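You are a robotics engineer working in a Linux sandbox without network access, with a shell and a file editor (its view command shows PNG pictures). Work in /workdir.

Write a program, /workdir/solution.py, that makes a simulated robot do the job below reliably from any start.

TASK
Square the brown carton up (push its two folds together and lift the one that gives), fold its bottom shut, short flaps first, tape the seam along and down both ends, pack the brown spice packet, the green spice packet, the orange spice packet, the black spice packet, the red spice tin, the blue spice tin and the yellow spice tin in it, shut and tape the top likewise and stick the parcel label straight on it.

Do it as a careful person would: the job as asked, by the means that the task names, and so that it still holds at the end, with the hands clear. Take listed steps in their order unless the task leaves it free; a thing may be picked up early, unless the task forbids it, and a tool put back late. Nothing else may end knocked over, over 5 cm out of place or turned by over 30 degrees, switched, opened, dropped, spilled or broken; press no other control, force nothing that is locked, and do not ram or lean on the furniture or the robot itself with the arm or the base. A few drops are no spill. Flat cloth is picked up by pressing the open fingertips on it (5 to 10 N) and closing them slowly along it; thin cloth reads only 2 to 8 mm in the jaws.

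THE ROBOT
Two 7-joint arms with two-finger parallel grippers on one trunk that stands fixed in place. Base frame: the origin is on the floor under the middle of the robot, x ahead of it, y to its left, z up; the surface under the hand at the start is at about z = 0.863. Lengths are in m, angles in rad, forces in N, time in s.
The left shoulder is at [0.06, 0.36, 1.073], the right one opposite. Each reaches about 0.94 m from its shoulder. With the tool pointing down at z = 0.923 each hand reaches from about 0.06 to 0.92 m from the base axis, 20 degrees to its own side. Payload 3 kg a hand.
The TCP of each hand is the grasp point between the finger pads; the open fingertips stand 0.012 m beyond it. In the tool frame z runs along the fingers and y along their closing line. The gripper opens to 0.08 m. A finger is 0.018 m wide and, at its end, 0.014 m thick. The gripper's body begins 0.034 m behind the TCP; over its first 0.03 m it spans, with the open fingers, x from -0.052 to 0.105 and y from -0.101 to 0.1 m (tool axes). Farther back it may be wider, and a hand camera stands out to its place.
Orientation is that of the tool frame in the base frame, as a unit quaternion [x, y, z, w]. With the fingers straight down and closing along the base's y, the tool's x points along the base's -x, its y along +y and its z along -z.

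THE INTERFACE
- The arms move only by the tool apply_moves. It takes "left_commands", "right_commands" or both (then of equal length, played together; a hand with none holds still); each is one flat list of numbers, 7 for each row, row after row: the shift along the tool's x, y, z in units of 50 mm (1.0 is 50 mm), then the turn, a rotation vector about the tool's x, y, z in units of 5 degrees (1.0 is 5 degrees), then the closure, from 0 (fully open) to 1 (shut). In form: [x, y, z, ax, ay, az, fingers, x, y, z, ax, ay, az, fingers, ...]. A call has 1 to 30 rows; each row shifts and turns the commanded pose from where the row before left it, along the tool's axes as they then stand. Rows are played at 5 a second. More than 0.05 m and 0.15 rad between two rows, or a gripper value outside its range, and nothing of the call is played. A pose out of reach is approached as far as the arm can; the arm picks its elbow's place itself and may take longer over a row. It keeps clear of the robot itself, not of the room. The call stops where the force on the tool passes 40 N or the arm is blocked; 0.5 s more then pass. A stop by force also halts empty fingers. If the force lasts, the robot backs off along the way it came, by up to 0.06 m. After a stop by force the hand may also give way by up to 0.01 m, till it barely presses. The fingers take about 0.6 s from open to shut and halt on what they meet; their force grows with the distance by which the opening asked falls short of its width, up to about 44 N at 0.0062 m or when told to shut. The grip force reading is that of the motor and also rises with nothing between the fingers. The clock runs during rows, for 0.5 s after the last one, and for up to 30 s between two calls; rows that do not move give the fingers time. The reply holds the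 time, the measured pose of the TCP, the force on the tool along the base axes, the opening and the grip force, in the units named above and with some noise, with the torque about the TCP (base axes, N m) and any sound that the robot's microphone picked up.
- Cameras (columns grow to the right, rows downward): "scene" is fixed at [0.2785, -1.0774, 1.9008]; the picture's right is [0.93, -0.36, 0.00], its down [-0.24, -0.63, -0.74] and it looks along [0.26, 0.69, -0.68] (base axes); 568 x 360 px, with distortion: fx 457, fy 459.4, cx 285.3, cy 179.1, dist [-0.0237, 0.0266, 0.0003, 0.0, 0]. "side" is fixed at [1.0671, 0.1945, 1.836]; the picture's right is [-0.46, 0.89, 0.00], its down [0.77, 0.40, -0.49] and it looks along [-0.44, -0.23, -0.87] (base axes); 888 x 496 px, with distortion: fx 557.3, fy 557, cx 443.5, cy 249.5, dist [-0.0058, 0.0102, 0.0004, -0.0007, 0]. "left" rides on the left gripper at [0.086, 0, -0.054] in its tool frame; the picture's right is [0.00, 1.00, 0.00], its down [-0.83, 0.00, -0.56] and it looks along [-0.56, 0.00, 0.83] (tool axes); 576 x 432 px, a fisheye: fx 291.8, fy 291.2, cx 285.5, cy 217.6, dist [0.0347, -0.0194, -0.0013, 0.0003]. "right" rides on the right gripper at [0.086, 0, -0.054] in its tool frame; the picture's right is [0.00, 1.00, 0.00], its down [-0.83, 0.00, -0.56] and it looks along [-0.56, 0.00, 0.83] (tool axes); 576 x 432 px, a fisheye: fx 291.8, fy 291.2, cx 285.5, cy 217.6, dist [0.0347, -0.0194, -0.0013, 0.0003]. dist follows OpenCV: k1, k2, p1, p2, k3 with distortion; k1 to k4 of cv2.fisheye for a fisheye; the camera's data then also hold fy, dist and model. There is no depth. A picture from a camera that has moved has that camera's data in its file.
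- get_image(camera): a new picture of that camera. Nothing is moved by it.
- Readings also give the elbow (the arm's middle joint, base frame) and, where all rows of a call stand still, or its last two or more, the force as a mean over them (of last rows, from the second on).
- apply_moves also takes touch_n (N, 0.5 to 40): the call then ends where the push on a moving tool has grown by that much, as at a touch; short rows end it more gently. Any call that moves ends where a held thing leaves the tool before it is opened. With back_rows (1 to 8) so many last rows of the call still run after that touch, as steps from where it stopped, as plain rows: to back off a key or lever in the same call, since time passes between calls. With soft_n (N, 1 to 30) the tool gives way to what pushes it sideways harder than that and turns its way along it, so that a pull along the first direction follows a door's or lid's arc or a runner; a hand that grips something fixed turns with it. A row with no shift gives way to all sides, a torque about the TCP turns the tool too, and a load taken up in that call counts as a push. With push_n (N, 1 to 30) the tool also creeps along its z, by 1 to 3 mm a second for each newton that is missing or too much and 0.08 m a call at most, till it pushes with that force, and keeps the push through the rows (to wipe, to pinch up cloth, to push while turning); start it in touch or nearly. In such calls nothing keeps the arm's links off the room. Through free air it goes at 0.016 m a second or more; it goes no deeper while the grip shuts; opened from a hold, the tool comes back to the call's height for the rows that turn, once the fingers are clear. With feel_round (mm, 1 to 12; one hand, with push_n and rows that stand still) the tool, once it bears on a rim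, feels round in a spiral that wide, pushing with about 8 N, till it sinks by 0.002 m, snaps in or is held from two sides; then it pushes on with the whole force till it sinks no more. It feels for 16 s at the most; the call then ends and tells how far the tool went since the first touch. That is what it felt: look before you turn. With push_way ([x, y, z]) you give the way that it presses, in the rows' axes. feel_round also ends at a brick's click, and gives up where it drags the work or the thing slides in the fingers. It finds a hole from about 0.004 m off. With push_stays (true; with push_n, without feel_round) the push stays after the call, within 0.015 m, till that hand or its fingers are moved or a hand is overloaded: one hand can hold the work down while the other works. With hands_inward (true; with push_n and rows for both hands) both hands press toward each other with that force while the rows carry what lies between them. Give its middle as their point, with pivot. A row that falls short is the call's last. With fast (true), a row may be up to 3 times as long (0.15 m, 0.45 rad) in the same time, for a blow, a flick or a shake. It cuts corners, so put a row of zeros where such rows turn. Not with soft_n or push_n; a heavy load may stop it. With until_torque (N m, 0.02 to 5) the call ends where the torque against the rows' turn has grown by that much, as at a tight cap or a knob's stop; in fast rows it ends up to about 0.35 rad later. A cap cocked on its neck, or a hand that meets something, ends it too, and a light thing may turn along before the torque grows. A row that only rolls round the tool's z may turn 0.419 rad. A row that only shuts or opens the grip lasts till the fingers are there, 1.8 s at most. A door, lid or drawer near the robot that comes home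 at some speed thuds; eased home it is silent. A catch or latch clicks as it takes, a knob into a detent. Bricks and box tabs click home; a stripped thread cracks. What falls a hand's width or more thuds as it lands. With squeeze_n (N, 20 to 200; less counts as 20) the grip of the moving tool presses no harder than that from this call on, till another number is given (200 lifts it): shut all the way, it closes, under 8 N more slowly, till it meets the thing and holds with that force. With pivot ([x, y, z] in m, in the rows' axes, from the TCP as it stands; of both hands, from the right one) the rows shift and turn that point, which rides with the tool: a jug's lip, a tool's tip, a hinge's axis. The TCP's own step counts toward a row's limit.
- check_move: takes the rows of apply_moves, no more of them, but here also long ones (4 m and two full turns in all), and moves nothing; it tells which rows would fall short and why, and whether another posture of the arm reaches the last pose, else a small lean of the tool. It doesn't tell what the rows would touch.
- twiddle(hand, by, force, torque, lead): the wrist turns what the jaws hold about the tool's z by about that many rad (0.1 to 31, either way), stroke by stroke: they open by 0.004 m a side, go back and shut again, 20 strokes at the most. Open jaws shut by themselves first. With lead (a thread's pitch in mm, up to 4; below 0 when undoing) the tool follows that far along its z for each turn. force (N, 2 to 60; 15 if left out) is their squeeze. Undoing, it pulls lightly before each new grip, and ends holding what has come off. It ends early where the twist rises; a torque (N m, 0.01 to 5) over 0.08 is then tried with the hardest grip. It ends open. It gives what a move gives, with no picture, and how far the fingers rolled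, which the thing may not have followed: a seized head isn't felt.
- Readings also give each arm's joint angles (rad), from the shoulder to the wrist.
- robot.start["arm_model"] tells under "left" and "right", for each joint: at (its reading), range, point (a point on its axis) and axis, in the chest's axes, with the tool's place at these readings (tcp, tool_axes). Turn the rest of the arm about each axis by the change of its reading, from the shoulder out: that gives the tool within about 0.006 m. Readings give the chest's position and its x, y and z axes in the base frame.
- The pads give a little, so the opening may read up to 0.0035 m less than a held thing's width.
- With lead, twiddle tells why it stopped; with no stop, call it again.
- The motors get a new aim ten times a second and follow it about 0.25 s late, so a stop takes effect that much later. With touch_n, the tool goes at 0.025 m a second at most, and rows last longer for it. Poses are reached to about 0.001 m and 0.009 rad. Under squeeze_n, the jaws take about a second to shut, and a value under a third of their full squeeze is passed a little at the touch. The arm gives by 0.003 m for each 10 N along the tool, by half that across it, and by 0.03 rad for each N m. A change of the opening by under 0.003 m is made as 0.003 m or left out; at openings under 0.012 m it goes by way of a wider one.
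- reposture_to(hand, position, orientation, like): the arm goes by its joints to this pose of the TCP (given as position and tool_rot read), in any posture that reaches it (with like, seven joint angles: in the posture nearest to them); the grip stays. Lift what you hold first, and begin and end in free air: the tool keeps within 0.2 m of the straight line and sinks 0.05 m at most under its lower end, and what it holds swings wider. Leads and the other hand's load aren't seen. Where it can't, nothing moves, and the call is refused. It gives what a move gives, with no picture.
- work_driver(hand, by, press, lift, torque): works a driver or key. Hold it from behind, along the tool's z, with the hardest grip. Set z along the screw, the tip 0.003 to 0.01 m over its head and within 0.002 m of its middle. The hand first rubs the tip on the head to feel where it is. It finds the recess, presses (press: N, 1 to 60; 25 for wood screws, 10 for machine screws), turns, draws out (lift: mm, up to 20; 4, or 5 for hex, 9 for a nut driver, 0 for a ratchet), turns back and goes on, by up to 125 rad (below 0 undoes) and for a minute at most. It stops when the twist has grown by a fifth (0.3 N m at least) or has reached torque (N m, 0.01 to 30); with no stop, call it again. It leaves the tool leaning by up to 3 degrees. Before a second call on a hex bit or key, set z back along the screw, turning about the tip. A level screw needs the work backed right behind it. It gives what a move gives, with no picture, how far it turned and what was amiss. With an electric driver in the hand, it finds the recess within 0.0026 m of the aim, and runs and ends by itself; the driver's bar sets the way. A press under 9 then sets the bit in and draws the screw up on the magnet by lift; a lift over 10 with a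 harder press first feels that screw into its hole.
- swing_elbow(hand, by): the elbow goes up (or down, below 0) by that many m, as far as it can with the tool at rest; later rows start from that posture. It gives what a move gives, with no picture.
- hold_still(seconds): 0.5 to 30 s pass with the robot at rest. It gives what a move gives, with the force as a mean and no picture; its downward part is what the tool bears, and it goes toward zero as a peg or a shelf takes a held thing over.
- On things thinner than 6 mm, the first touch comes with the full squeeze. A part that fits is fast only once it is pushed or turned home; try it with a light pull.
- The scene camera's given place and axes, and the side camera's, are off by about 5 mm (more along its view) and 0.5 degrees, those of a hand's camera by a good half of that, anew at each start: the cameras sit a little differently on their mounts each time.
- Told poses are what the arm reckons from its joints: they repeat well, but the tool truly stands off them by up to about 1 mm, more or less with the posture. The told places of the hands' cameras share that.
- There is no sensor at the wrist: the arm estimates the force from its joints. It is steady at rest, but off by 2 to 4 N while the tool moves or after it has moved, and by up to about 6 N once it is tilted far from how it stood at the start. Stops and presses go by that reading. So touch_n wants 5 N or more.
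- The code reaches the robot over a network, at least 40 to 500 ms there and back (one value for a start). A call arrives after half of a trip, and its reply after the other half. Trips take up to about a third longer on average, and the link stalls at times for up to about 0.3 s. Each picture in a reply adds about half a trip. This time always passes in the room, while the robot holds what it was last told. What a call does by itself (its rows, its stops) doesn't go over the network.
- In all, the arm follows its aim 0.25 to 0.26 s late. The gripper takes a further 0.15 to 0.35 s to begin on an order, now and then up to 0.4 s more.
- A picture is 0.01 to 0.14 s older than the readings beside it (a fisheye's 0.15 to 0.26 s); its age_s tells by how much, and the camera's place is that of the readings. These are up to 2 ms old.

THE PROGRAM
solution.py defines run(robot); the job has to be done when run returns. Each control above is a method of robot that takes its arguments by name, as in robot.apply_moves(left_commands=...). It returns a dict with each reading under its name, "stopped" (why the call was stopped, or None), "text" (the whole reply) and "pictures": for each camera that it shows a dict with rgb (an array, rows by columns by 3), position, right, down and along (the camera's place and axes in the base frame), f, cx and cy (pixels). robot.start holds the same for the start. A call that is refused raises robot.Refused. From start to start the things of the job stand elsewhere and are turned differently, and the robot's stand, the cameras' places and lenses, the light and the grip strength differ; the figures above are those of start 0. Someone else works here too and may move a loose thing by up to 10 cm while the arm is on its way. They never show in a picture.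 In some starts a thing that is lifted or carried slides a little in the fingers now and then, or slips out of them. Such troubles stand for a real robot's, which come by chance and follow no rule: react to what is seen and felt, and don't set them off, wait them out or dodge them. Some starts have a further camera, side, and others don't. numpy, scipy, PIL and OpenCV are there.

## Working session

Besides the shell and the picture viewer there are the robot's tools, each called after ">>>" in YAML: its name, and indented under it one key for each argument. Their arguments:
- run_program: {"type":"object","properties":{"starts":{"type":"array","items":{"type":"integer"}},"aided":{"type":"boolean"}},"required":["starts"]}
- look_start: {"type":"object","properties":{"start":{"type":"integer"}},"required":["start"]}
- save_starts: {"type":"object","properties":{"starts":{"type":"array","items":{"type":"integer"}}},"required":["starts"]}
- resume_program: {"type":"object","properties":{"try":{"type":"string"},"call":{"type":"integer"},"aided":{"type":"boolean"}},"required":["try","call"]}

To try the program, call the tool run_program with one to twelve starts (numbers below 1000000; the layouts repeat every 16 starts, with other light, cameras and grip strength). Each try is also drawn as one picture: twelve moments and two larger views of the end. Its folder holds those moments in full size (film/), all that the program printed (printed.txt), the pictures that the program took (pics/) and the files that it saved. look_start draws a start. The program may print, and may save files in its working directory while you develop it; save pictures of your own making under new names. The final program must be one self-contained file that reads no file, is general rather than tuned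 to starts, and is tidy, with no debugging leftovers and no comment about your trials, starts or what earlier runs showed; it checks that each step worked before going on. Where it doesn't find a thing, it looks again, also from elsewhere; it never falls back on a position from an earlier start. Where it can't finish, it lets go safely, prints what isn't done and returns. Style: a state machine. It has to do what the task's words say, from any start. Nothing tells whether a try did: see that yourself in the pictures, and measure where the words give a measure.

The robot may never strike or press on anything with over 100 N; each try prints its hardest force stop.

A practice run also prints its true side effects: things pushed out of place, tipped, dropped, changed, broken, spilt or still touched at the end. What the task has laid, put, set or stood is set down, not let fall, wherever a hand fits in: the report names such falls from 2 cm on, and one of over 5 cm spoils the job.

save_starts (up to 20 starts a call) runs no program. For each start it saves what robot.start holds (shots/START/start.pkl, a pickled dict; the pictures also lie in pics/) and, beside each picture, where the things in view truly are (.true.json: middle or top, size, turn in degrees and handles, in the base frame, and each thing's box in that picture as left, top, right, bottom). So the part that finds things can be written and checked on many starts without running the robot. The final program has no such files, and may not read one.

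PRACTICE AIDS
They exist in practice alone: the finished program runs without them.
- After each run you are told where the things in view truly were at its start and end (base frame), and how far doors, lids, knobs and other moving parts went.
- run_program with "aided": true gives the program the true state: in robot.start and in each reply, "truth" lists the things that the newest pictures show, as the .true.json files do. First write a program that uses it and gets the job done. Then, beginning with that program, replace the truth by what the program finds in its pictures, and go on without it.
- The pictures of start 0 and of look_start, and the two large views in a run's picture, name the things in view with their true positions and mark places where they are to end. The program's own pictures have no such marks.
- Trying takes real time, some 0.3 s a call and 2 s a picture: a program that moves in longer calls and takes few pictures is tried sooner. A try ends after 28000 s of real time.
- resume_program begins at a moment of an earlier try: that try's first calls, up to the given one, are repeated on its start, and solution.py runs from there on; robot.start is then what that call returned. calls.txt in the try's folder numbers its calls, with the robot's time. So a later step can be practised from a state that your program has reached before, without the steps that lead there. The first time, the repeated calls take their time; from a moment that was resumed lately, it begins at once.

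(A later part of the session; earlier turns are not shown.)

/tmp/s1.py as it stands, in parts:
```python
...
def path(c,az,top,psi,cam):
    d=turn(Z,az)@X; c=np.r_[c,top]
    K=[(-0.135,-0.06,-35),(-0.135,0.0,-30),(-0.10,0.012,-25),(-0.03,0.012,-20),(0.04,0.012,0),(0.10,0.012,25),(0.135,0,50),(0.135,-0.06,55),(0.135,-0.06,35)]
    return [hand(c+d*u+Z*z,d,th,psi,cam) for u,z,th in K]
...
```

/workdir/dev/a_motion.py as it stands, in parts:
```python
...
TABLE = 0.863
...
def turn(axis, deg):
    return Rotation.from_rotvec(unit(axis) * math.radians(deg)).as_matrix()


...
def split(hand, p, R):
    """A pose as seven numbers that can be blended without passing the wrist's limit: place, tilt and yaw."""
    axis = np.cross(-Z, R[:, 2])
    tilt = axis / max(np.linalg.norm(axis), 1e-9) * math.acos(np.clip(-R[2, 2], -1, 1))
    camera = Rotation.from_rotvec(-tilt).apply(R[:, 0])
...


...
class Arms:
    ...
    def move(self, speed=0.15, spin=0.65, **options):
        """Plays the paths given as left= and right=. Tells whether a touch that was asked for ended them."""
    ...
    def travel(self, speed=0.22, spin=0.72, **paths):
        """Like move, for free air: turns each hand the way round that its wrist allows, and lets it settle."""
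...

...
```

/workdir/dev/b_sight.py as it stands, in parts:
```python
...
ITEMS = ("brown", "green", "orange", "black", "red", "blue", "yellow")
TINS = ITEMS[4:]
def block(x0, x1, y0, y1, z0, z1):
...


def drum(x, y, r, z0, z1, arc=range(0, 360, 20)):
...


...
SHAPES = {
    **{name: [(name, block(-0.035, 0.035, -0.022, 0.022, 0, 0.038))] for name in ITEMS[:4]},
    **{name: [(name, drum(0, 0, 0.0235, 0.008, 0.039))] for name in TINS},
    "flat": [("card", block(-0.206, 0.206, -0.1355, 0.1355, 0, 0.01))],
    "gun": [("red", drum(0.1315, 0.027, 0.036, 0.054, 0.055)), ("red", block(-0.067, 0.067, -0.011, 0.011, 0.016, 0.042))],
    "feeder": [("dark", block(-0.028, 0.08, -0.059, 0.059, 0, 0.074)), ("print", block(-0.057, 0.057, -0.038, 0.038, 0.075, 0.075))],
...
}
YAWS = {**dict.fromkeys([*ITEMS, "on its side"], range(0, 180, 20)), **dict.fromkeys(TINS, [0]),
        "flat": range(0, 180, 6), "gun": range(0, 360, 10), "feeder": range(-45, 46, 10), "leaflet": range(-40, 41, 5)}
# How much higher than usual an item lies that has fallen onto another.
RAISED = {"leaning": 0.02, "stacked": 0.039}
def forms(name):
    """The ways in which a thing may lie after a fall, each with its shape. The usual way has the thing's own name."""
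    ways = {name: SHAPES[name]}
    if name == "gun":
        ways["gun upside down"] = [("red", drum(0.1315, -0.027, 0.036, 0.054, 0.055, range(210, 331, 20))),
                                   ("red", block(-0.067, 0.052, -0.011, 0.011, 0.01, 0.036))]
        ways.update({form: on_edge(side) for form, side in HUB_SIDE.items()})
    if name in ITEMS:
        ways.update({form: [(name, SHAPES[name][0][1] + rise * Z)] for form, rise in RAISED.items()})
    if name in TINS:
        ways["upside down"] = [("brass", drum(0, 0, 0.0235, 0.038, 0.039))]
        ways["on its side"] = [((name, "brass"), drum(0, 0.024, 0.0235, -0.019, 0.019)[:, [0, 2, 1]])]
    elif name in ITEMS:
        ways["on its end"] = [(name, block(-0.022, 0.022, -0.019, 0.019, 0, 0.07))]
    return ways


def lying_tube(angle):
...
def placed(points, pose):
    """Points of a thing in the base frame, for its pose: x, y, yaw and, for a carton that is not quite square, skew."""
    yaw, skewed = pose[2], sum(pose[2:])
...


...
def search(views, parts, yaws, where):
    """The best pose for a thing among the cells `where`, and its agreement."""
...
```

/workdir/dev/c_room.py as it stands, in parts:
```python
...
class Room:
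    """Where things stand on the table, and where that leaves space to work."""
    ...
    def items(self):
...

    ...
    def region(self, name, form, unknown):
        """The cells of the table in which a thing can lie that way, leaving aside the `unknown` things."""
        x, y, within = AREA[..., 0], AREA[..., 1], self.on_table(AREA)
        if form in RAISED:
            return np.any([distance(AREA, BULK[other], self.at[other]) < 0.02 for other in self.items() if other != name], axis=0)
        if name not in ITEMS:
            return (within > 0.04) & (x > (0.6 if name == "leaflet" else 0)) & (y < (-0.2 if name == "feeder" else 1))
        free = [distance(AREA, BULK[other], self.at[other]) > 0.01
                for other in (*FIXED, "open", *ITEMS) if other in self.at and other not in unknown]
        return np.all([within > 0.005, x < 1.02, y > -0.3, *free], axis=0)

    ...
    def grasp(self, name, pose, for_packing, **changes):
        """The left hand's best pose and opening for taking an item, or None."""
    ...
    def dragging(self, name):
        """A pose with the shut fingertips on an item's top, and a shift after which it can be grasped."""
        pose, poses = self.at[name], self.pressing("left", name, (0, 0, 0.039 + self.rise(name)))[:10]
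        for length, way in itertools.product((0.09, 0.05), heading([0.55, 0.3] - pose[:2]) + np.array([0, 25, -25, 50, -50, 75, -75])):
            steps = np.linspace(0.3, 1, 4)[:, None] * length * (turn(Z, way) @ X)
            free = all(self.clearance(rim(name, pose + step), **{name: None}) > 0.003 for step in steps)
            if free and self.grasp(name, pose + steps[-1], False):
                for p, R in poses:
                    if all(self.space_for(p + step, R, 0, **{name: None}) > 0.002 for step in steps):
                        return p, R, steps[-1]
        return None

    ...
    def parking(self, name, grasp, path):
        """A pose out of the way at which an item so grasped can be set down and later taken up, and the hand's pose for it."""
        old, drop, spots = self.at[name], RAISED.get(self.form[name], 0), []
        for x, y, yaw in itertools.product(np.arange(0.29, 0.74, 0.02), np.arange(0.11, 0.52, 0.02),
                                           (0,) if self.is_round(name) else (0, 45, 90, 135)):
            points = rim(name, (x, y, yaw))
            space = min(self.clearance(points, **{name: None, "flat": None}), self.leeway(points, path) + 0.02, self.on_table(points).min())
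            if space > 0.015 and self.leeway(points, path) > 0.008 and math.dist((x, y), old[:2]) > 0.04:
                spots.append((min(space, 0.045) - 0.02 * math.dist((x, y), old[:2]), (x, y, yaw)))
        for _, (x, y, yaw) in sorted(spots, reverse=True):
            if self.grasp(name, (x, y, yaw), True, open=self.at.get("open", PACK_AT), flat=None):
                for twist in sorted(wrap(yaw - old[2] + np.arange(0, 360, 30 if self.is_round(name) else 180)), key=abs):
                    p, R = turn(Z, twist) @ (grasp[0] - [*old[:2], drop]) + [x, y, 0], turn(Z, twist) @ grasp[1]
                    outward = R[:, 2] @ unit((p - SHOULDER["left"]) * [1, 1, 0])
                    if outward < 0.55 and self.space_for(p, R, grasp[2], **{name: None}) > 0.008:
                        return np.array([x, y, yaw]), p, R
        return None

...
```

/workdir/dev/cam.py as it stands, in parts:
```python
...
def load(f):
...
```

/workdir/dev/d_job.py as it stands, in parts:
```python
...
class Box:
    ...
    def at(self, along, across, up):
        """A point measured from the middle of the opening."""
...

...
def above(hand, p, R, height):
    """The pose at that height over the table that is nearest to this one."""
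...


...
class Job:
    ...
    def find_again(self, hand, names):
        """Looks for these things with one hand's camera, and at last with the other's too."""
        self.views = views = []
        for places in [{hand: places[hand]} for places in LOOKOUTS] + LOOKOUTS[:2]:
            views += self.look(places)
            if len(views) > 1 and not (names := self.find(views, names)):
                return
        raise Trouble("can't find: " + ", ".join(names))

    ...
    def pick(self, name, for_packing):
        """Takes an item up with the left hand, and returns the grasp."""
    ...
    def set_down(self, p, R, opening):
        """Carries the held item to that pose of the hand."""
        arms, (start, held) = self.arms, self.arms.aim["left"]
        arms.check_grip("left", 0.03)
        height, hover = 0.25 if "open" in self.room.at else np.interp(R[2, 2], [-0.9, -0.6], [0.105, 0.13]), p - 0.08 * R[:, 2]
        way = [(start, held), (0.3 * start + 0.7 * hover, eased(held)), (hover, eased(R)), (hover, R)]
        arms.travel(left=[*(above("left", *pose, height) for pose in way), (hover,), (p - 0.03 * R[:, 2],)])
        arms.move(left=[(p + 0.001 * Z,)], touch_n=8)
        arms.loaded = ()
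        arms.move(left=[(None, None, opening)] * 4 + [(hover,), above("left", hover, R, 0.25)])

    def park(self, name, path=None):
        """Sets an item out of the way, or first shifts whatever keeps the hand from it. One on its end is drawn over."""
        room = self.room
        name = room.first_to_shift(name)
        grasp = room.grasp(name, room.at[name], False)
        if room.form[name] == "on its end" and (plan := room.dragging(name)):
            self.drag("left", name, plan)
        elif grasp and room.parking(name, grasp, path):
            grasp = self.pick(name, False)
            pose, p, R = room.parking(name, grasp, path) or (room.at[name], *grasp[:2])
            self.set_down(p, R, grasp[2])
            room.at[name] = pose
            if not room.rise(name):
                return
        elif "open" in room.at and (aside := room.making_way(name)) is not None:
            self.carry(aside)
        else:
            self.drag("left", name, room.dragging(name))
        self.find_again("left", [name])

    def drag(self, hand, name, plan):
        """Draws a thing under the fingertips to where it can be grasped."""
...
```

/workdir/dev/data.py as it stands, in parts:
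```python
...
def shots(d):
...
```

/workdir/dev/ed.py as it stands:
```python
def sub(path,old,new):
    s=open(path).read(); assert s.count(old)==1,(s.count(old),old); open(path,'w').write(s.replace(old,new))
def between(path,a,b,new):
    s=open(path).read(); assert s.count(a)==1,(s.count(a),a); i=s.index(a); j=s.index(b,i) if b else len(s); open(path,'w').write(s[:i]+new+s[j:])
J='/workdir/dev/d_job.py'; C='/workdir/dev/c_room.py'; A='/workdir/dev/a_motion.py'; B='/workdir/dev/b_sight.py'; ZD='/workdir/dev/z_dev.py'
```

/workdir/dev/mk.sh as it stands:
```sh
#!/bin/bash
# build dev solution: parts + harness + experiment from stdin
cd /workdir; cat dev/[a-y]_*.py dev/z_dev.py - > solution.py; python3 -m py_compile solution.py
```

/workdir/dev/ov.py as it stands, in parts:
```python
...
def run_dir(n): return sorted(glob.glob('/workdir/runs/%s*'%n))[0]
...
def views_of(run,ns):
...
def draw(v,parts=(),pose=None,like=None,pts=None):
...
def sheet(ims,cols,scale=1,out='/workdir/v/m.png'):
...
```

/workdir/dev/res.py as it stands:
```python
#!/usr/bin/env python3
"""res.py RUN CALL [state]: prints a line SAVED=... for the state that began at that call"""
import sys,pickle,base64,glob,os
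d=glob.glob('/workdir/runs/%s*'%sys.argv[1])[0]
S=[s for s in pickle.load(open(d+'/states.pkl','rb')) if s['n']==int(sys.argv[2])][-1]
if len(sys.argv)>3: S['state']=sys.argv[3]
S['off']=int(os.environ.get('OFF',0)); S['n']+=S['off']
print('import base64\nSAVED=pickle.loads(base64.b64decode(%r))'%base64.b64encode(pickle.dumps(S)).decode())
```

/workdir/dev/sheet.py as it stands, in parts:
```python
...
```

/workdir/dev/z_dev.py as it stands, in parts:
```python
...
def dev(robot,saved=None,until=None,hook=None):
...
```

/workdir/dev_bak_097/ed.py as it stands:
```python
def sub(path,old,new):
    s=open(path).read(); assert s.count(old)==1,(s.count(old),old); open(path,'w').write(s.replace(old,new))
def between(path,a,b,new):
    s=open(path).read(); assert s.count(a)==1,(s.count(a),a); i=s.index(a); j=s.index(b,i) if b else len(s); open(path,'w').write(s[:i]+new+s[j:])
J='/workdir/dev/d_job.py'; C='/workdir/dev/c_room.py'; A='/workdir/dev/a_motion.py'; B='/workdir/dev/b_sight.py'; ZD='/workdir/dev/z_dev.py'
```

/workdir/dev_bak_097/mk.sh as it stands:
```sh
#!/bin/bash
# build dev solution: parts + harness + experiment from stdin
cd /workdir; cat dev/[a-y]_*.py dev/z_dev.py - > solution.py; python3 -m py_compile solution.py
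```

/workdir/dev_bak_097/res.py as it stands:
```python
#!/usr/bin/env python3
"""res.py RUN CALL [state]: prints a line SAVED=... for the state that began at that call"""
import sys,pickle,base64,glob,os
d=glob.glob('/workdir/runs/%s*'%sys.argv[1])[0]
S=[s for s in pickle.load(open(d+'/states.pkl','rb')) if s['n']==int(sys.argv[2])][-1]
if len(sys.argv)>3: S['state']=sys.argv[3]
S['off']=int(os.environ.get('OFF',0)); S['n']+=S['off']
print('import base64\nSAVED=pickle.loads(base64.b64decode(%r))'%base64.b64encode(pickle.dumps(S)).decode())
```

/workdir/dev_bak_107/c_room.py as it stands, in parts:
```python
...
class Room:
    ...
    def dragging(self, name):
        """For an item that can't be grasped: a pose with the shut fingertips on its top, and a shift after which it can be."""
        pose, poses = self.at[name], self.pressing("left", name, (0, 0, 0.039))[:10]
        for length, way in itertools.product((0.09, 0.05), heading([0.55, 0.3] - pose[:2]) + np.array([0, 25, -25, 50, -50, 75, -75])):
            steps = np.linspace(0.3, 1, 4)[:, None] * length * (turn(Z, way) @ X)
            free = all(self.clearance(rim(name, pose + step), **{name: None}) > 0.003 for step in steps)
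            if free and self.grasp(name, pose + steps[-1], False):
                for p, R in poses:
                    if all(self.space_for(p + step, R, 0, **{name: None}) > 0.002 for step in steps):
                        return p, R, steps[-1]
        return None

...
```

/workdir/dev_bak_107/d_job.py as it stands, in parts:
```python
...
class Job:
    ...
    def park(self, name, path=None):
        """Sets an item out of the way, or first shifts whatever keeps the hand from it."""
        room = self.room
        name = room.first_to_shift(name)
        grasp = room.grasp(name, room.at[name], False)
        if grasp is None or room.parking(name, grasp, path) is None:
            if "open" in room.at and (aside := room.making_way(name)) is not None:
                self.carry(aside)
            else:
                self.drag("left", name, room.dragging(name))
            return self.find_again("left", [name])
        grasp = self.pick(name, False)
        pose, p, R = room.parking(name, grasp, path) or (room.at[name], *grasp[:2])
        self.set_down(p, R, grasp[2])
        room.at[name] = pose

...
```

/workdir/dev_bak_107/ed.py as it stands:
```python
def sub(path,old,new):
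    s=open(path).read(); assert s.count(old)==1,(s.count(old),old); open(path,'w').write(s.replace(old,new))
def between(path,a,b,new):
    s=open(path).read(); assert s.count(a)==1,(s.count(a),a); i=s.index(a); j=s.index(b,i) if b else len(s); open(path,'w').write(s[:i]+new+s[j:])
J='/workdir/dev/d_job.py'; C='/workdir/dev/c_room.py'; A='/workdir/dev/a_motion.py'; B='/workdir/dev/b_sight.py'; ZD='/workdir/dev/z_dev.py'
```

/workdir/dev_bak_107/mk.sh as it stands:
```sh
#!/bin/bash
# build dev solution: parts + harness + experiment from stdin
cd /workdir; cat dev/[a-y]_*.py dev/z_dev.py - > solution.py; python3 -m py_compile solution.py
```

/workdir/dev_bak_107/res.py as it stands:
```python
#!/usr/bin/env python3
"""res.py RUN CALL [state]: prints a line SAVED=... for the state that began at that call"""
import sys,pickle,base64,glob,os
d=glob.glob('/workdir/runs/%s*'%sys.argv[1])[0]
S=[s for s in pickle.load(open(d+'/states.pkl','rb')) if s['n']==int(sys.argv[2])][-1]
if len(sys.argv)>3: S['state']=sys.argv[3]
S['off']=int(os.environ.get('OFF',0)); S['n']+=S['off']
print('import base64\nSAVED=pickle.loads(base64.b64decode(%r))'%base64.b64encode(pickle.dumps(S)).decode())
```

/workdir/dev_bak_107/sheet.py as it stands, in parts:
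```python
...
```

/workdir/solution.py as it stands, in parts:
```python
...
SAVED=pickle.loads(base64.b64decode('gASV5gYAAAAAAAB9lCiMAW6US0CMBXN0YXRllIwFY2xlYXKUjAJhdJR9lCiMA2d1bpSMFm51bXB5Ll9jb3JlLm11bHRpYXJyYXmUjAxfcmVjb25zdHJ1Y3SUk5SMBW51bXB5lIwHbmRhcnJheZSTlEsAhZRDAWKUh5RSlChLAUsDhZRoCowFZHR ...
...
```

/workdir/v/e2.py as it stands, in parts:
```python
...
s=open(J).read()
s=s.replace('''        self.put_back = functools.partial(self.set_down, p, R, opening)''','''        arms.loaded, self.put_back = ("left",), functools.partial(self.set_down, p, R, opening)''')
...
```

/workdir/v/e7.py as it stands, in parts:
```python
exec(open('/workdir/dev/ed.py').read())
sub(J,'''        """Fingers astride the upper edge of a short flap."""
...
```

>>> resume_program:
  try: "108_start89"
  call: 64

```text
start 89: the program ran to its end; ended at 1787 s after 651 calls; force stops 0; side effects: none; picture: runs/109_start89/film.png
truly, at the start (base frame, m): brown carton middle [0.523, 0.017, 0.865], turned -170.0 degrees; spice packet middle [0.733, 0.089, 0.882], turned 162.0 degrees; brown carton inside top [0.516, 0.061, 0.951], turned -170.0 degrees; spice packet middle [0.501, 0.277, 0.882], turned 72.0 degrees; spice packet middle [0.704, 0.201, 0.882], turned 146.0 degrees; spice packet middle [0.704, 0.364, 0.882], turned 146.0 degrees; spice tin middle [0.374, 0.256, 0.882], turned 169.0 degrees; spice tin middle [0.604, 0.312, 0.882], turned -57.0 degrees; spice tin middle [0.426, 0.387, 0.882], turned -28.0 degrees; parcel label middle [0.679, -0.554, 0.938], turned -94.0 degrees; brown carton left top flap middle [0.573, -0.066, 0.872], turned to 0.0 degrees (shut 90.0, open 0.0); brown carton front top flap middle [0.539, -0.075, 0.865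], turned to 0.0 degrees (shut 90.0, open 0.0); brown carton left wall middle [0.558, 0.023, 0.872], turned to 2.0 degrees (shut 90.0, open 0.0); brown carton left bottom flap middle [0.543, 0.112, 0.872], turned to 0.0 degrees (shut 90.0, open 0.0); brown carton back top flap middle [0.372, -0.104, 0.875], turned to 0.0 degrees (shut 90.0, open 0.0); brown carton front bottom flap middle [0.507, 0.109, 0.865], turned to 0.0 degrees (shut 90.0, open 0.0)
truly, at the end (base frame, m): brown carton middle [0.53, -0.069, 0.915], turned 175.0 degrees; spice packet middle [0.629, 0.054, 0.889], turned -79.0 degrees; brown carton inside top [0.537, 0.017, 0.871], turned 175.0 degrees; spice packet middle [0.45, 0.067, 0.892], turned -95.0 degrees; spice packet middle [0.491, 0.061, 0.892], turned -94.0 degrees; spice packet middle [0.533, 0.059, 0.885], turned -93.0 degrees; spice tin middle [0.617, -0.041, 0.894], turned 70.0 degrees; spice tin middle [0.443, -0.005, 0.89], turned -89.0 degrees; spice tin middle [0.533, -0.019, 0.891], turned -95.0 degrees; parcel label middle [0.53, -0.021, 0.968], turned -95.0 degrees; label feeder middle [0.705, -0.556, 0.9], turned -94.0 degrees; red tape gun middle [0.532, -0.28, 0.892], turned 16.0 degrees; brown carton back top flap middle [0.54, 0.061, 0.966], turned to 90.2 degrees (shut 90.0, open 0.0); brown carton right top flap middle [0.459, 0.024, 0.962], turned to 90.0 degrees (shut 90.0, open 0.0); brown carton left top flap middle [0.615, 0.011, 0.962], turned to 90.0 degrees (shut 90.0, open 0.0); brown carton back wall middle [0.544, 0.104, 0.915], turned to 90.2 degrees (shut 90.0, open 0.0)
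truly, parts that move: brown carton left top flap turns from 90 (shut) to 0 (open) degrees: 0 at the start, -1.5 to 119.9 on the way, 90 at the end; brown carton front top flap turns from 90 (shut) to 0 (open) degrees: 0 at the start, 0 to 90.3 on the way, 90.2 at the end; brown carton left wall turns from 90 (shut) to 0 (open) degrees: 2 at the start, 2 to 131.5 on the way, 89.8 at the end; brown carton left bottom flap turns from 90 (shut) to 0 (open) degrees: 0 at the start, -1.3 to 119.4 on the way, 89.7 at the end; brown carton back top flap turns from 90 (shut) to 0 (open) degrees: 0 at the start, 0 to 90.3 on the way, 90.2 at the end; brown carton front bottom flap turns from 90 (shut) to 0 (open) degrees: 0 at the start, 0 to 90.3 on the way, 90 at the end; brown carton back bottom flap turns from 90 (shut) to 0 (open) degrees: 0 at the start, -0.6 to 90.3 on the way, 90 at the end; brown carton right top flap turns from 90 (shut) to 0 (open) degrees: -0 at the start, -0.2 to 120.6 on the way, 90 at the end
clear: not where it was: blue
pack: not where it was: green
```

```bash
cd /workdir; grep -v '^#' runs/109_start89/log.txt | grep -v '^-- carton\|box shift' | cut -c1-260 | head -90
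```

```text
== clear (bottom, try 1) @65
.. found stacked(0.696,0.363,161.874) on its end(0.499,0.280,163.184) on its end(0.552,0.354,47.941) black(0.702,0.363,146.470) on its side(0.373,0.274,0.335) blue(0.604,0.311,10.656) on its side(0.420,0.383,27.544) 
.. brown moved (0,2,-1) score 0.73
.. found brown(0.310,0.190,1.844) 
== clear (bottom, try 0) @82
.. found on its end(0.575,0.239,-14.739) 
== clear (bottom, try 0) @92
.. found green(0.517,0.256,165.315) 
== clear (bottom, try 0) @102
.. found on its end(0.466,0.335,47.337) 
== clear (bottom, try 0) @112
.. found on its end(0.556,0.338,46.817) 
== clear (bottom, try 0) @122
.. found on its end(0.528,0.333,41.149) 
== clear (bottom, try 0) @132
.. orange moved (0,1,-1) score 0.50
.. orange moved (1,2,4) score 0.42
.. found on its end(0.530,0.389,-0.374) 
== clear (bottom, try 0) @146
.. found on its end(0.477,0.319,0.733) 
== clear (bottom, try 0) @156
.. found on its end(0.532,0.357,6.867) 
== clear (bottom, try 0) @166
.. found on its end(0.510,0.339,20.937) 
== clear (bottom, try 0) @176
.. found orange(0.583,0.371,25.125) 
== clear (bottom, try 0) @186
.. green moved (3,0,-5) score 0.52
.. green moved (-4,-1,4) score 0.57
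== clear (bottom, try 0) @196
.. blue moved (0,3,9) score 0.54
.. blue moved (10,-20,30) score 0.30
!! clear: not where it was: blue
== clear (bottom, try 1) @207
.. found brown(0.310,0.190,1.803) green(0.507,0.431,2.529) orange(0.582,0.372,21.637) black(0.702,0.363,145.325) on its side(0.372,0.275,-0.556) blue(0.603,0.311,9.982) on its side(0.420,0.383,26.681) 
.. blue moved (0,3,5) score 0.55
== clear (bottom, try 0) @220
== slide (bottom, try 0) @220
== clear (bottom, try 0) @233
== square (bottom, try 0) @233
== stand (bottom, try 0) @250
== place (bottom, try 0) @266
== fold (bottom, try 0) @275
== tape (bottom, try 0) @293
.. found gun(0.444,-0.324,16.330) 
.. gun moved (-0,0,-0) score 0.85
.. gun moved (-1,-0,0) score 0.80
-- tape 20 22 29 28 36 29 29 30 31 31 32 32 33 33 34 35
== flip (bottom, try 0) @335
== place (top, try 0) @348
== pack (top, try 0) @358
.. found brown(0.311,0.191,1.733) green(0.508,0.431,3.306) orange(0.582,0.373,22.842) black(0.703,0.363,145.601) on its side(0.373,0.274,-0.629) blue(0.498,0.356,-32.123) on its side(0.420,0.383,27.469) 
.. brown moved (0,-0,-1) score 0.70
.. brown moved (-0,1,0) score 0.59
== pack (top, try 0) @393
.. green moved (20,-1,-13) score 0.19
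!! pack: not where it was: green
== pack (top, try 1) @403
.. found green(0.564,0.427,2.941) 
.. found green(0.564,0.427,3.297) orange(0.583,0.373,22.110) black(0.702,0.363,145.624) on its side(0.373,0.274,-0.338) blue(0.497,0.356,-40.991) on its side(0.420,0.382,29.059) 
.. green moved (0,-2,-0) score 0.71
== pack (top, try 0) @426
.. green moved (1,2,-4) score 0.51
.. green moved (-2,-1,6) score 0.53
== pack (top, try 0) @459
.. orange moved (1,1,-2) score 0.39
.. orange moved (-0,-2,7) score 0.28
== pack (top, try 0) @499
.. black moved (-0,2,1) score 0.66
.. black moved (1,-0,0) score 0.44
== pack (top, try 0) @530
.. red moved (-0,0,-0) score 0.59
.. red moved (-1,-11,8) score 0.49
== pack (top, try 0) @561
.. blue moved (-5,-5,22) score 0.66
.. blue moved (1,-1,7) score 0.66
== pack (top, try 0) @590
.. yellow moved (-1,2,0) score 0.61
.. yellow moved (4,-10,3) score 0.51
== pack (top, try 0) @609
== place (top, try 0) @609
== fold (top, try 0) @622
== tape (top, try 0) @641
.. found gun(0.444,-0.323,16.098) 
.. gun moved (-1,0,0) score 0.84
.. gun moved (-1,-0,0) score 0.79
-- tape 10 12 26 24 33 28 29 29 30 30 31 31 32 33 33 34
== label (top, try 0) @680
.. feeder moved (-0,-1,0) score 0.53
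== smooth (top, try 0) @698
```

```bash
cd /workdir; cat > /tmp/e.py <<'E'
exec(open('/workdir/dev/ed.py').read())
sub(J,''' or first shifts whatever keeps the hand from it. One on its end is drawn over."""''',''' or first shifts whatever keeps the hand from it."""''')
sub(J,'''        if room.form[name] == "on its end" and (plan := room.dragging(name)):
            self.drag("left", name, plan)
        elif grasp and room''','''        if grasp and room''')
sub(J,'''        height, hover = 0.25 if "open" in self.room.at else np.interp(R[2, 2], [-0.9, -0.6], [0.105, 0.13]), p - 0.08 * R[:, 2]
''','''        height = p[2] - TABLE + (0.224 if "open" in self.room.at else np.interp(R[2, 2], [-0.9, -0.6], [0.079, 0.1]))
        hover = p - 0.08 * R[:, 2]
''')
sub(C,'''and later taken up, and the hand's pose for it."""
        old, drop, spots = self.at[name], RAISED.get(self.form[name], 0), []
''','''and later taken up, and the hand's pose for it.

        One that stood on its end is set down leaning past its balance."""
        old, drop, spots = self.at[name], RAISED.get(self.form[name], 0), []
        held = grasp[1] @ turn(Y, -45 * (self.form[name] == "on its end"))
''')
sub(C,'''+ [x, y, 0], turn(Z, twist) @ grasp[1]''','''+ [x, y, 0], turn(Z, twist) @ held''')
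sub(C,'''        """A pose with the shut fingertips on an item's top, and a shift after which it can be grasped."""''','''        """For an item that can't be grasped: a pose with the shut fingertips on its top, and a shift after which it can be."""''')
E
python3 /tmp/e.py; (OFF=55 dev/res.py 108 9; cat <<'E'
def run(robot):
    def hook(j,r): j.attempt=1; j.lifted|=set(ITEMS)
    dev(robot,SAVED,hook=hook,until='slide')
E
) | dev/mk.sh
```

```text
(no output)
```

>>> resume_program:
  try: "108_start89"
  call: 64

```text
start 89: the program ran to its end; ended at 317 s after 57 calls; force stops 0; side effects: none; picture: runs/110_start89/film.png
truly, at the start (base frame, m): brown carton middle [0.523, 0.017, 0.865], turned -170.0 degrees; spice packet middle [0.733, 0.089, 0.882], turned 162.0 degrees; brown carton inside top [0.516, 0.061, 0.951], turned -170.0 degrees; spice packet middle [0.501, 0.277, 0.882], turned 72.0 degrees; spice packet middle [0.704, 0.201, 0.882], turned 146.0 degrees; spice packet middle [0.704, 0.364, 0.882], turned 146.0 degrees; spice tin middle [0.374, 0.256, 0.882], turned 169.0 degrees; spice tin middle [0.604, 0.312, 0.882], turned -57.0 degrees; spice tin middle [0.426, 0.387, 0.882], turned -28.0 degrees; parcel label middle [0.679, -0.554, 0.938], turned -94.0 degrees; brown carton left top flap middle [0.573, -0.066, 0.872], turned to 0.0 degrees (shut 90.0, open 0.0); brown carton front top flap middle [0.539, -0.075, 0.865], turned to 0.0 degrees (shut 90.0, open 0.0); brown carton left wall middle [0.558, 0.023, 0.872], turned to 2.0 degrees (shut 90.0, open 0.0); brown carton left bottom flap middle [0.543, 0.112, 0.872], turned to 0.0 degrees (shut 90.0, open 0.0); brown carton back top flap middle [0.372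, -0.104, 0.875], turned to 0.0 degrees (shut 90.0, open 0.0); brown carton front bottom flap middle [0.507, 0.109, 0.865], turned to 0.0 degrees (shut 90.0, open 0.0)
truly, at the end (base frame, m): brown carton middle [0.523, 0.017, 0.865], turned -170.0 degrees; spice packet middle [0.31, 0.191, 0.882], turned -179.0 degrees; brown carton inside top [0.516, 0.061, 0.951], turned -170.0 degrees; spice packet middle [0.338, 0.397, 0.885], turned 45.0 degrees; spice packet middle [0.511, 0.38, 0.885], turned -91.0 degrees; spice packet middle [0.704, 0.363, 0.882], turned 146.0 degrees; spice tin middle [0.373, 0.274, 0.887], turned -180.0 degrees; spice tin middle [0.611, 0.408, 0.882], turned -70.0 degrees; spice tin middle [0.42, 0.384, 0.887], turned 30.0 degrees; parcel label middle [0.679, -0.554, 0.938], turned -94.0 degrees; label feeder middle [0.705, -0.556, 0.9], turned -94.0 degrees; brown carton left bottom flap middle [0.543, 0.112, 0.872], turned to 0.0 degrees (shut 90.0, open 0.0); brown carton front bottom flap middle [0.507, 0.109, 0.865], turned to 0.0 degrees (shut 90.0, open 0.0); red tape gun middle [0.531, -0.282, 0.892], turned 17.0 degrees
truly, parts that move: brown carton left top flap turns from 90 (shut) to 0 (open) degrees: 0 at the start, 0 to 0 on the way, 0 at the end; brown carton front top flap turns from 90 (shut) to 0 (open) degrees: 0 at the start, 0 to 0 on the way, 0 at the end; brown carton left wall turns from 90 (shut) to 0 (open) degrees: 2 at the start, 2 to 2 on the way, 2 at the end; brown carton left bottom flap turns from 90 (shut) to 0 (open) degrees: 0 at the start, 0 to 0 on the way, 0 at the end; brown carton back top flap turns from 90 (shut) to 0 (open) degrees: 0 at the start, 0 to 0 on the way, 0 at the end;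 brown carton front bottom flap turns from 90 (shut) to 0 (open) degrees: 0 at the start, 0 to 0 on the way, 0 at the end; brown carton back bottom flap turns from 90 (shut) to 0 (open) degrees: 0 at the start, 0 to 0 on the way, 0 at the end; brown carton back wall turns from 90 (shut) to 0 (open) degrees: 178 at the start, 178 to 178 on the way, 178 at the end
```

```bash
cd /workdir; (dev/res.py 108 9; cat dev/arrange.txt; cat <<'E'
def lean(j,name,other,gap):
    A,room=j.arms,j.room; p,R,o=j.pick(name,False); old=room.at[name]; c=placed((0,0,0.019),old); d=turn(Z,old[2])@X
    d=d*np.sign(d@-R[:,0]); Q=turn(np.cross(Z,d),-33)
    c2=placed((0,0,0.037),room.at[other])-gap*d; q=c2+Q@(p-c); S=Q@R
    A.travel(left=[above('left',*A.aim['left'],0.16),above('left',q,S,0.16),(q+0.025*Z,)]); A.move(left=[(q,)],touch_n=8); A.loaded=()
    A.move(left=[(None,None,0.075)]*4+[(q-0.08*S[:,2],),above('left',q-0.08*S[:,2],S,0.3)])
def run(robot):
    def hook(j,r):
        j.attempt=0; lean(j,'green','red',0.048); lean(j,'orange','black',0.055); j.attempt=1; j.lifted|=set(ITEMS)
    dev(robot,SAVED,hook=hook,until='slide')
E
) | dev/mk.sh
cat > /tmp/t.py <<'E'
import glob,json,sys,os
for run in ('107_start85','107_start86'):
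    fs=sorted(glob.glob('/workdir/runs/%s/pics/*_right.json'%run),key=lambda f:int(os.path.basename(f).split('_')[0]))
    print(run,[(os.path.basename(f)[:3],[round(x,2) for x in json.load(open(f))['position']]) for f in fs[-16:]])
E
python3 /tmp/t.py
```

```text
107_start85 [('363', [0.53, -0.31, 1.33]), ('374', [0.53, -0.31, 1.33]), ('385', [0.53, -0.31, 1.33]), ('395', [0.53, -0.31, 1.33]), ('415', [0.53, -0.31, 1.33]), ('417', [0.4, -0.28, 1.33]), ('419', [0.58, -0.4, 1.29]), ('425', [0.44, -0.44, 1.07]), ('428', [0.43, -0.44, 0.98]), ('456', [0.75, -0.2, 1.12]), ('458', [0.51, -0.52, 1.19]), ('467', [0.59, -0.62, 1.19]), ('475', [0.53, -0.31, 1.33]), ('489', [0.53, -0.31, 1.33]), ('491', [0.4, -0.28, 1.33]), ('493', [0.58, -0.4, 1.29])]
107_start86 [('401', [0.53, -0.31, 1.33]), ('410', [0.53, -0.31, 1.33]), ('422', [0.53, -0.31, 1.33]), ('431', [0.53, -0.31, 1.33]), ('450', [0.53, -0.31, 1.33]), ('452', [0.4, -0.28, 1.33]), ('454', [0.58, -0.4, 1.29]), ('460', [0.46, -0.43, 1.07]), ('463', [0.46, -0.43, 0.98]), ('493', [0.75, -0.2, 1.12]), ('495', [0.52, -0.58, 1.19]), ('504', [0.62, -0.66, 1.19]), ('512', [0.53, -0.31, 1.33]), ('525', [0.53, -0.31, 1.33]), ('528', [0.4, -0.28, 1.33]), ('530', [0.58, -0.4, 1.29])]
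```

>>> resume_program:
  try: "108_start89"
  call: 9

```text
start 89: the program ran to its end; ended at 212 s after 71 calls; force stops 0; side effects: none; picture: runs/111_start89/film.png
truly, at the start (base frame, m): brown carton middle [0.523, 0.017, 0.865], turned -170.0 degrees; spice packet middle [0.733, 0.089, 0.882], turned 162.0 degrees; brown carton inside top [0.516, 0.061, 0.951], turned -170.0 degrees; spice packet middle [0.501, 0.277, 0.882], turned 72.0 degrees; spice packet middle [0.704, 0.201, 0.882], turned 146.0 degrees; spice packet middle [0.704, 0.364, 0.882], turned 146.0 degrees; spice tin middle [0.374, 0.256, 0.882], turned 169.0 degrees; spice tin middle [0.604, 0.312, 0.882], turned -57.0 degrees; spice tin middle [0.426, 0.387, 0.882], turned -28.0 degrees; parcel label middle [0.679, -0.554, 0.938], turned -94.0 degrees; brown carton left top flap middle [0.573, -0.066, 0.872], turned to 0.0 degrees (shut 90.0, open 0.0); brown carton front top flap middle [0.539, -0.075, 0.865], turned to 0.0 degrees (shut 90.0, open 0.0); brown carton left wall middle [0.558, 0.023, 0.872], turned to 2.0 degrees (shut 90.0, open 0.0); brown carton left bottom flap middle [0.543, 0.112, 0.872], turned to 0.0 degrees (shut 90.0, open 0.0); brown carton back top flap middle [0.372, -0.104, 0.875], turned to 0.0 degrees (shut 90.0, open 0.0); brown carton front bottom flap middle [0.507, 0.109, 0.865], turned to 0.0 degrees (shut 90.0, open 0.0)
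truly, at the end (base frame, m): brown carton middle [0.523, 0.017, 0.865], turned -170.0 degrees; spice packet middle [0.531, 0.372, 0.882], turned -135.0 degrees; brown carton inside top [0.516, 0.061, 0.951], turned -170.0 degrees; spice packet middle [0.39, 0.304, 0.901], turned 73.0 degrees; spice packet middle [0.649, 0.406, 0.882], turned 142.0 degrees; spice packet middle [0.709, 0.362, 0.882], turned 146.0 degrees; spice tin middle [0.374, 0.256, 0.882], turned 169.0 degrees; spice tin middle [0.311, 0.189, 0.882], turned -69.0 degrees; spice tin middle [0.426, 0.386, 0.882], turned -28.0 degrees; parcel label middle [0.679, -0.554, 0.938], turned -94.0 degrees; brown carton back bottom flap middle [0.34, 0.08, 0.875], turned to 0.0 degrees (shut 90.0, open 0.0); brown carton right bottom flap middle [0.306, 0.071, 0.868], turned to -0.0 degrees (shut 90.0, open 0.0); brown carton back wall middle [0.356, -0.012, 0.875], turned to 178.0 degrees (shut 90.0, open 0.0); brown carton right wall middle [0.321, -0.018, 0.868], turned to 2.0 degrees (shut 90.0, open 0.0); brown carton front bottom flap middle [0.507, 0.109, 0.865], turned to 0.0 degrees (shut 90.0, open 0.0); brown carton left bottom flap middle [0.543, 0.112, 0.872], turned to 0.0 degrees (shut 90.0, open 0.0)
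truly, parts that move: brown carton left top flap turns from 90 (shut) to 0 (open) degrees: 0 at the start, 0 to 0 on the way, 0 at the end; brown carton front top flap turns from 90 (shut) to 0 (open) degrees: 0 at the start, 0 to 0 on the way, 0 at the end; brown carton left wall turns from 90 (shut) to 0 (open) degrees: 2 at the start, 2 to 2 on the way, 2 at the end; brown carton left bottom flap turns from 90 (shut) to 0 (open) degrees: 0 at the start, 0 to 0 on the way, 0 at the end; brown carton back top flap turns from 90 (shut) to 0 (open) degrees: 0 at the start, 0 to 0 on the way, 0 at the end; brown carton front bottom flap turns from 90 (shut) to 0 (open) degrees: 0 at the start, 0 to 0 on the way, 0 at the end; brown carton back bottom flap turns from 90 (shut) to 0 (open) degrees: 0 at the start, 0 to 0 on the way, 0 at the end; brown carton right top flap turns from 90 (shut) to 0 (open) degrees: -0 at the start, -0 to -0 on the way, -0 at the end
clear: the hand met something on its way to the blue item
clear: the hand met something on its way to the blue item
```

```bash
cd /workdir; grep -v '^#' runs/111_start89/log.txt | grep -v '^-- carton\|box shift' | cut -c1-260 | head -50; grep STOP runs/111_start89/log.txt | cut -c1-150; ls runs/111_start89/pics | grep png | tr '\n' ' '
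```

```text
.. green moved (1,0,-1) score 0.75
.. green moved (0,-0,-0) score 0.77
.. orange moved (0,0,-1) score 0.71
.. orange moved (1,0,0) score 0.55
== clear (bottom, try 1) @30
.. found brown(0.732,0.087,161.908) green(0.388,0.305,71.547) orange(0.661,0.404,153.074) black(0.703,0.362,146.141) red(0.373,0.257,21.299) blue(0.603,0.311,11.412) yellow(0.425,0.386,15.167) 
.. brown moved (-0,2,-0) score 0.73
== clear (bottom, try 0) @44
.. blue moved (2,3,5) score 0.65
!! clear: the hand met something on its way to the blue item
== clear (bottom, try 1) @54
.. found brown(0.531,0.372,45.192) green(0.388,0.305,71.403) orange(0.658,0.407,160.667) black(0.705,0.362,146.028) red(0.373,0.258,-15.155) blue(0.603,0.311,12.409) yellow(0.425,0.386,8.980) 
.. blue moved (2,3,-13) score 0.64
!! clear: the hand met something on its way to the blue item
== clear (bottom, try 2) @67
.. found brown(0.530,0.372,44.986) green(0.388,0.305,71.569) orange(0.656,0.409,159.363) black(0.707,0.361,146.179) red(0.373,0.257,19.998) blue(0.603,0.311,10.980) yellow(0.425,0.386,16.219) 
.. blue moved (2,2,-29) score 0.65
== clear (bottom, try 0) @80
== slide (bottom, try 0) @80
== end @80
#19  t32 L(0.3907,0.3063,0.9123) F(-0.8,-1.1,0.8) o0.0433  STOP:stopped in row 2 (left hand): the force on the tool changed by as much as was asked; t
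#29  t56 L(0.6532,0.3961,0.9150) F(-0.9,0.9,-0.2) o0.0433  STOP:stopped in row 2 (left hand): the force on the tool changed by as much as was asked; t
#49  t121 L(0.6060,0.3138,0.9029) F(0.5,-0.5,0.7) o0.0652  STOP:stopped in row 3 (left hand): the force on the tool changed by as much as was asked; t
#62  t160 L(0.6059,0.3128,0.8985) F(-0.3,-0.1,2.0) o0.0650  STOP:stopped in row 3 (left hand): the force on the tool changed by as much as was asked; 
012_right.png 016_left.png 019_left.png 030_left.png 033_left.png 043_left.png 046_left.png 050_left.png 064_left.png 067_scene.png 074_left.png 077_left.png 080_left.png 083_scene.png 090_left.png 092_left.png 095_left.png 
```

```bash
cd /workdir; python3 dev/sheet.py 107_start85 2 576 runs/107_start85/pics/395_right.png runs/107_start85/pics/394_left.png runs/107_start86/pics/431_right.png runs/107_start86/pics/430_left.png
```

```text
(no output)
```

View /workdir/v/m.png

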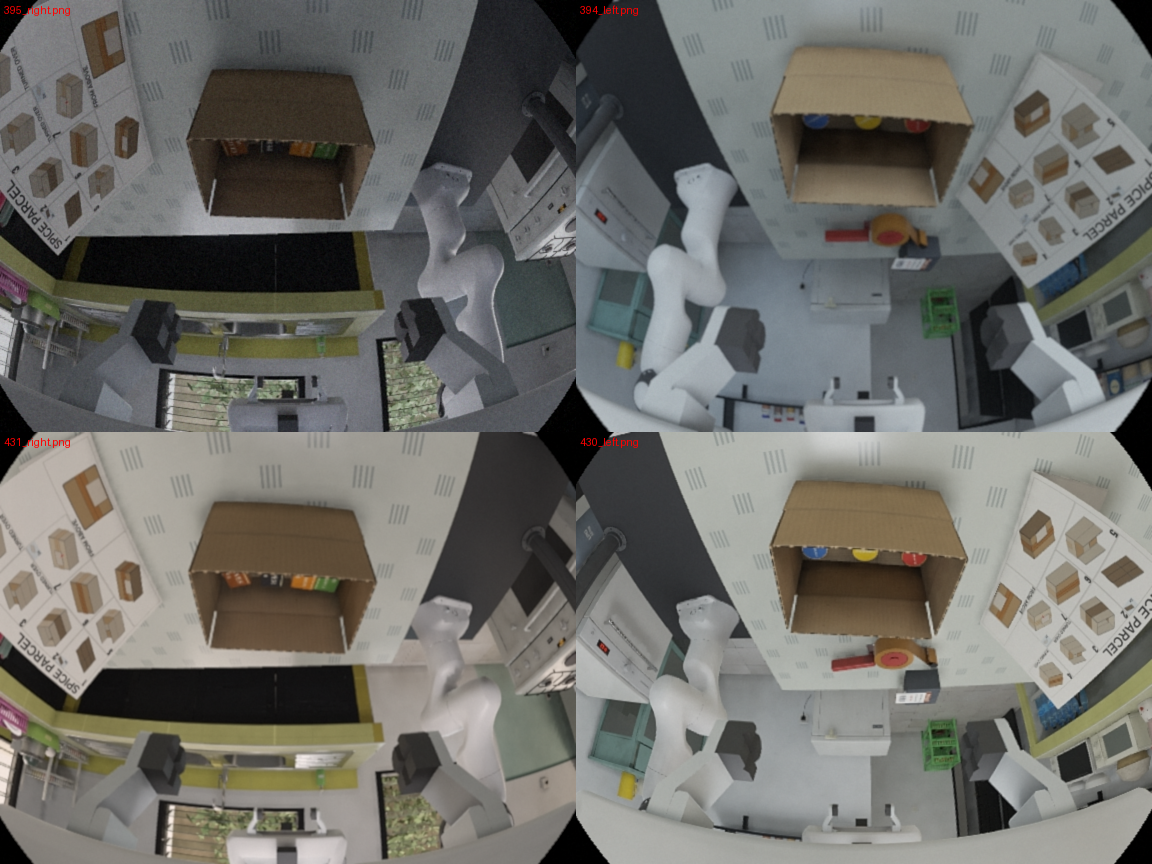

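```bash
cd /workdir; cat > /tmp/e.py <<'E'
exec(open('/workdir/dev/ed.py').read())
between(B,'''    if name in ITEMS:
        ways.update({form: [(name, SHAPES''','    return ways','''    if name in ITEMS:
        [(_, corners)] = SHAPES[name]
        ways["stacked"] = [(name, corners + RAISED["stacked"] * Z)]
        if name in TINS:
            ways["upside down"] = [("brass", drum(0, 0, 0.0235, 0.038, 0.039))]
            ways["on its side"] = [((name, "brass"), drum(0, 0.024, 0.0235, -0.019, 0.019)[:, [0, 2, 1]])]
        else:
            ways["on its end"] = [(name, block(-0.022, 0.022, -0.019, 0.019, 0, 0.07))]
            ways["leaning"] = [(name, (corners - 0.019 * Z) @ turn(Y, 40) + 0.037 * Z)]
''')
sub(B,'''**dict.fromkeys(TINS, [0]),
''','''**dict.fromkeys(TINS, [0]), "leaning": range(0, 360, 20),
''')
sub(C,'self.at[other]) < 0.02 for other','self.at[other]) < 0.035 for other')
E
python3 /tmp/e.py; cat > /tmp/t.py <<'E'
exec(open('/workdir/dev/ov.py').read())
import time
d=run_dir('111'); S=data.shots(d); print([(s['n'],s['hand']) for s in S])
st=pickle.load(open(d+'/states.pkl','rb'))[0]
room=Room(); room.at,room.form,room.corner=dict(st['at']),dict(st['form']),st['corner']
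L=[s['n'] for s in S if s['hand']=='left' and s['n']>30][:2]
V=views_of('111',L); ims=[draw(v) for v in V]
for name in ITEMS:
    t=time.time(); o=[]
    for form,parts in forms(name).items():
        w=room.region(name,form,ITEMS); p,s=search(V,parts,YAWS.get(form,YAWS[name]),w); o.append('%s(%.3f,%.3f,%.0f)%.2f'%(form[-4:],*p,s))
        if form=='leaning' and name=='green': ims[0]=draw(V[0],parts,p)
        if form=='leaning' and name=='orange': ims[1]=draw(V[1],parts,p)
    print(' ',*o,'%.1fs'%(time.time()-t))
sheet(ims,2)
E
python3 /tmp/t.py
```

```text
[(12, 'left'), (15, 'left'), (22, 'left'), (25, 'left'), (32, 'left'), (34, 'left'), (37, 'left'), (47, 'left'), (50, 'scene'), (56, 'left'), (58, 'left'), (60, 'left'), (63, 'scene'), (69, 'left'), (71, 'left'), (73, 'left')]
  rown(0.732,0.087,162)0.54 cked(0.643,0.388,-11)0.14  end(0.722,0.094,164)0.43 ning(0.657,0.396,-31)0.23 2.4s
  reen(0.388,0.305,72)0.69 cked(0.390,0.302,73)0.51  end(0.385,0.289,164)0.54 ning(0.389,0.305,253)0.65 1.1s
  ange(0.661,0.404,153)0.24 cked(0.654,0.388,-15)0.19  end(0.653,0.401,154)0.15 ning(0.656,0.397,326)0.37 2.7s
  lack(0.703,0.362,146)0.40 cked(0.613,0.335,165)0.08  end(0.706,0.350,126)0.21 ning(0.727,0.105,166)0.05 3.0s
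  red(0.373,0.257,21)0.38 cked(0.688,0.107,7)0.02 down(0.424,0.375,5)0.26 side(0.373,0.250,163)0.37 1.2s
  blue(0.603,0.311,11)0.45 cked(0.696,0.042,3)0.01 down(0.424,0.375,5)0.26 side(0.426,0.387,164)0.44 1.2s
  llow(0.425,0.386,15)0.58 cked(0.378,0.247,21)0.02 down(0.424,0.375,5)0.26 side(0.426,0.386,-16)0.58 1.2s
```

View /workdir/v/m.png

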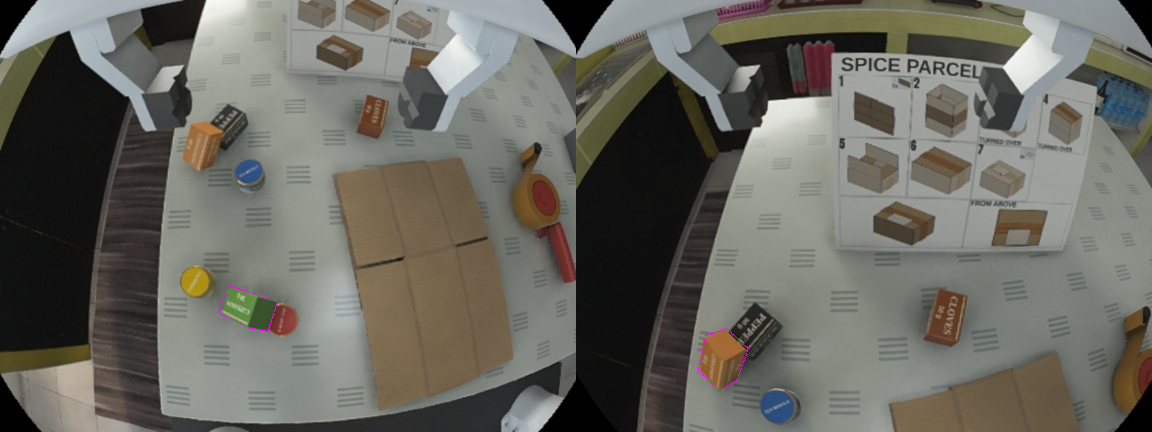

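```bash
cd /workdir; cat > /tmp/e.py <<'E'
exec(open('/workdir/dev/ed.py').read())
sub(J,'''        """Looks for these things with one hand's camera, and at last with the other's too."""''','''        """Looks for these things with one hand's camera, and at last with the other's too. Repeated trouble calls for more views."""''')
sub(J,'if len(views) > 1 and not (names','if len(views) >= (4 if self.attempt > 1 else 2) and not (names')
E
python3 /tmp/e.py; sed -n 29,32p runs/111_start89/calls.txt; grep '^#3[012]' runs/111_start89/log.txt | cut -c1-60; (dev/res.py 111 30; cat <<'E'
def run(robot):
    def hook(j,r): j.attempt=2
    dev(robot,SAVED,hook=hook,until='slide')
E
) | dev/mk.sh
```

```text
29 56.5 s apply_moves
30 60.5 s apply_moves
31 63.5 s apply_moves
32 63.8 s get_image
#30  t60 L(0.6178,0.4208,1.1635) F(-0.3,1.6,-1.5) o0.0753   
#31  t64 L(0.4676,0.2402,1.2544) F(0.2,-0.2,1.1) o0.0783   
#32 img left 
```

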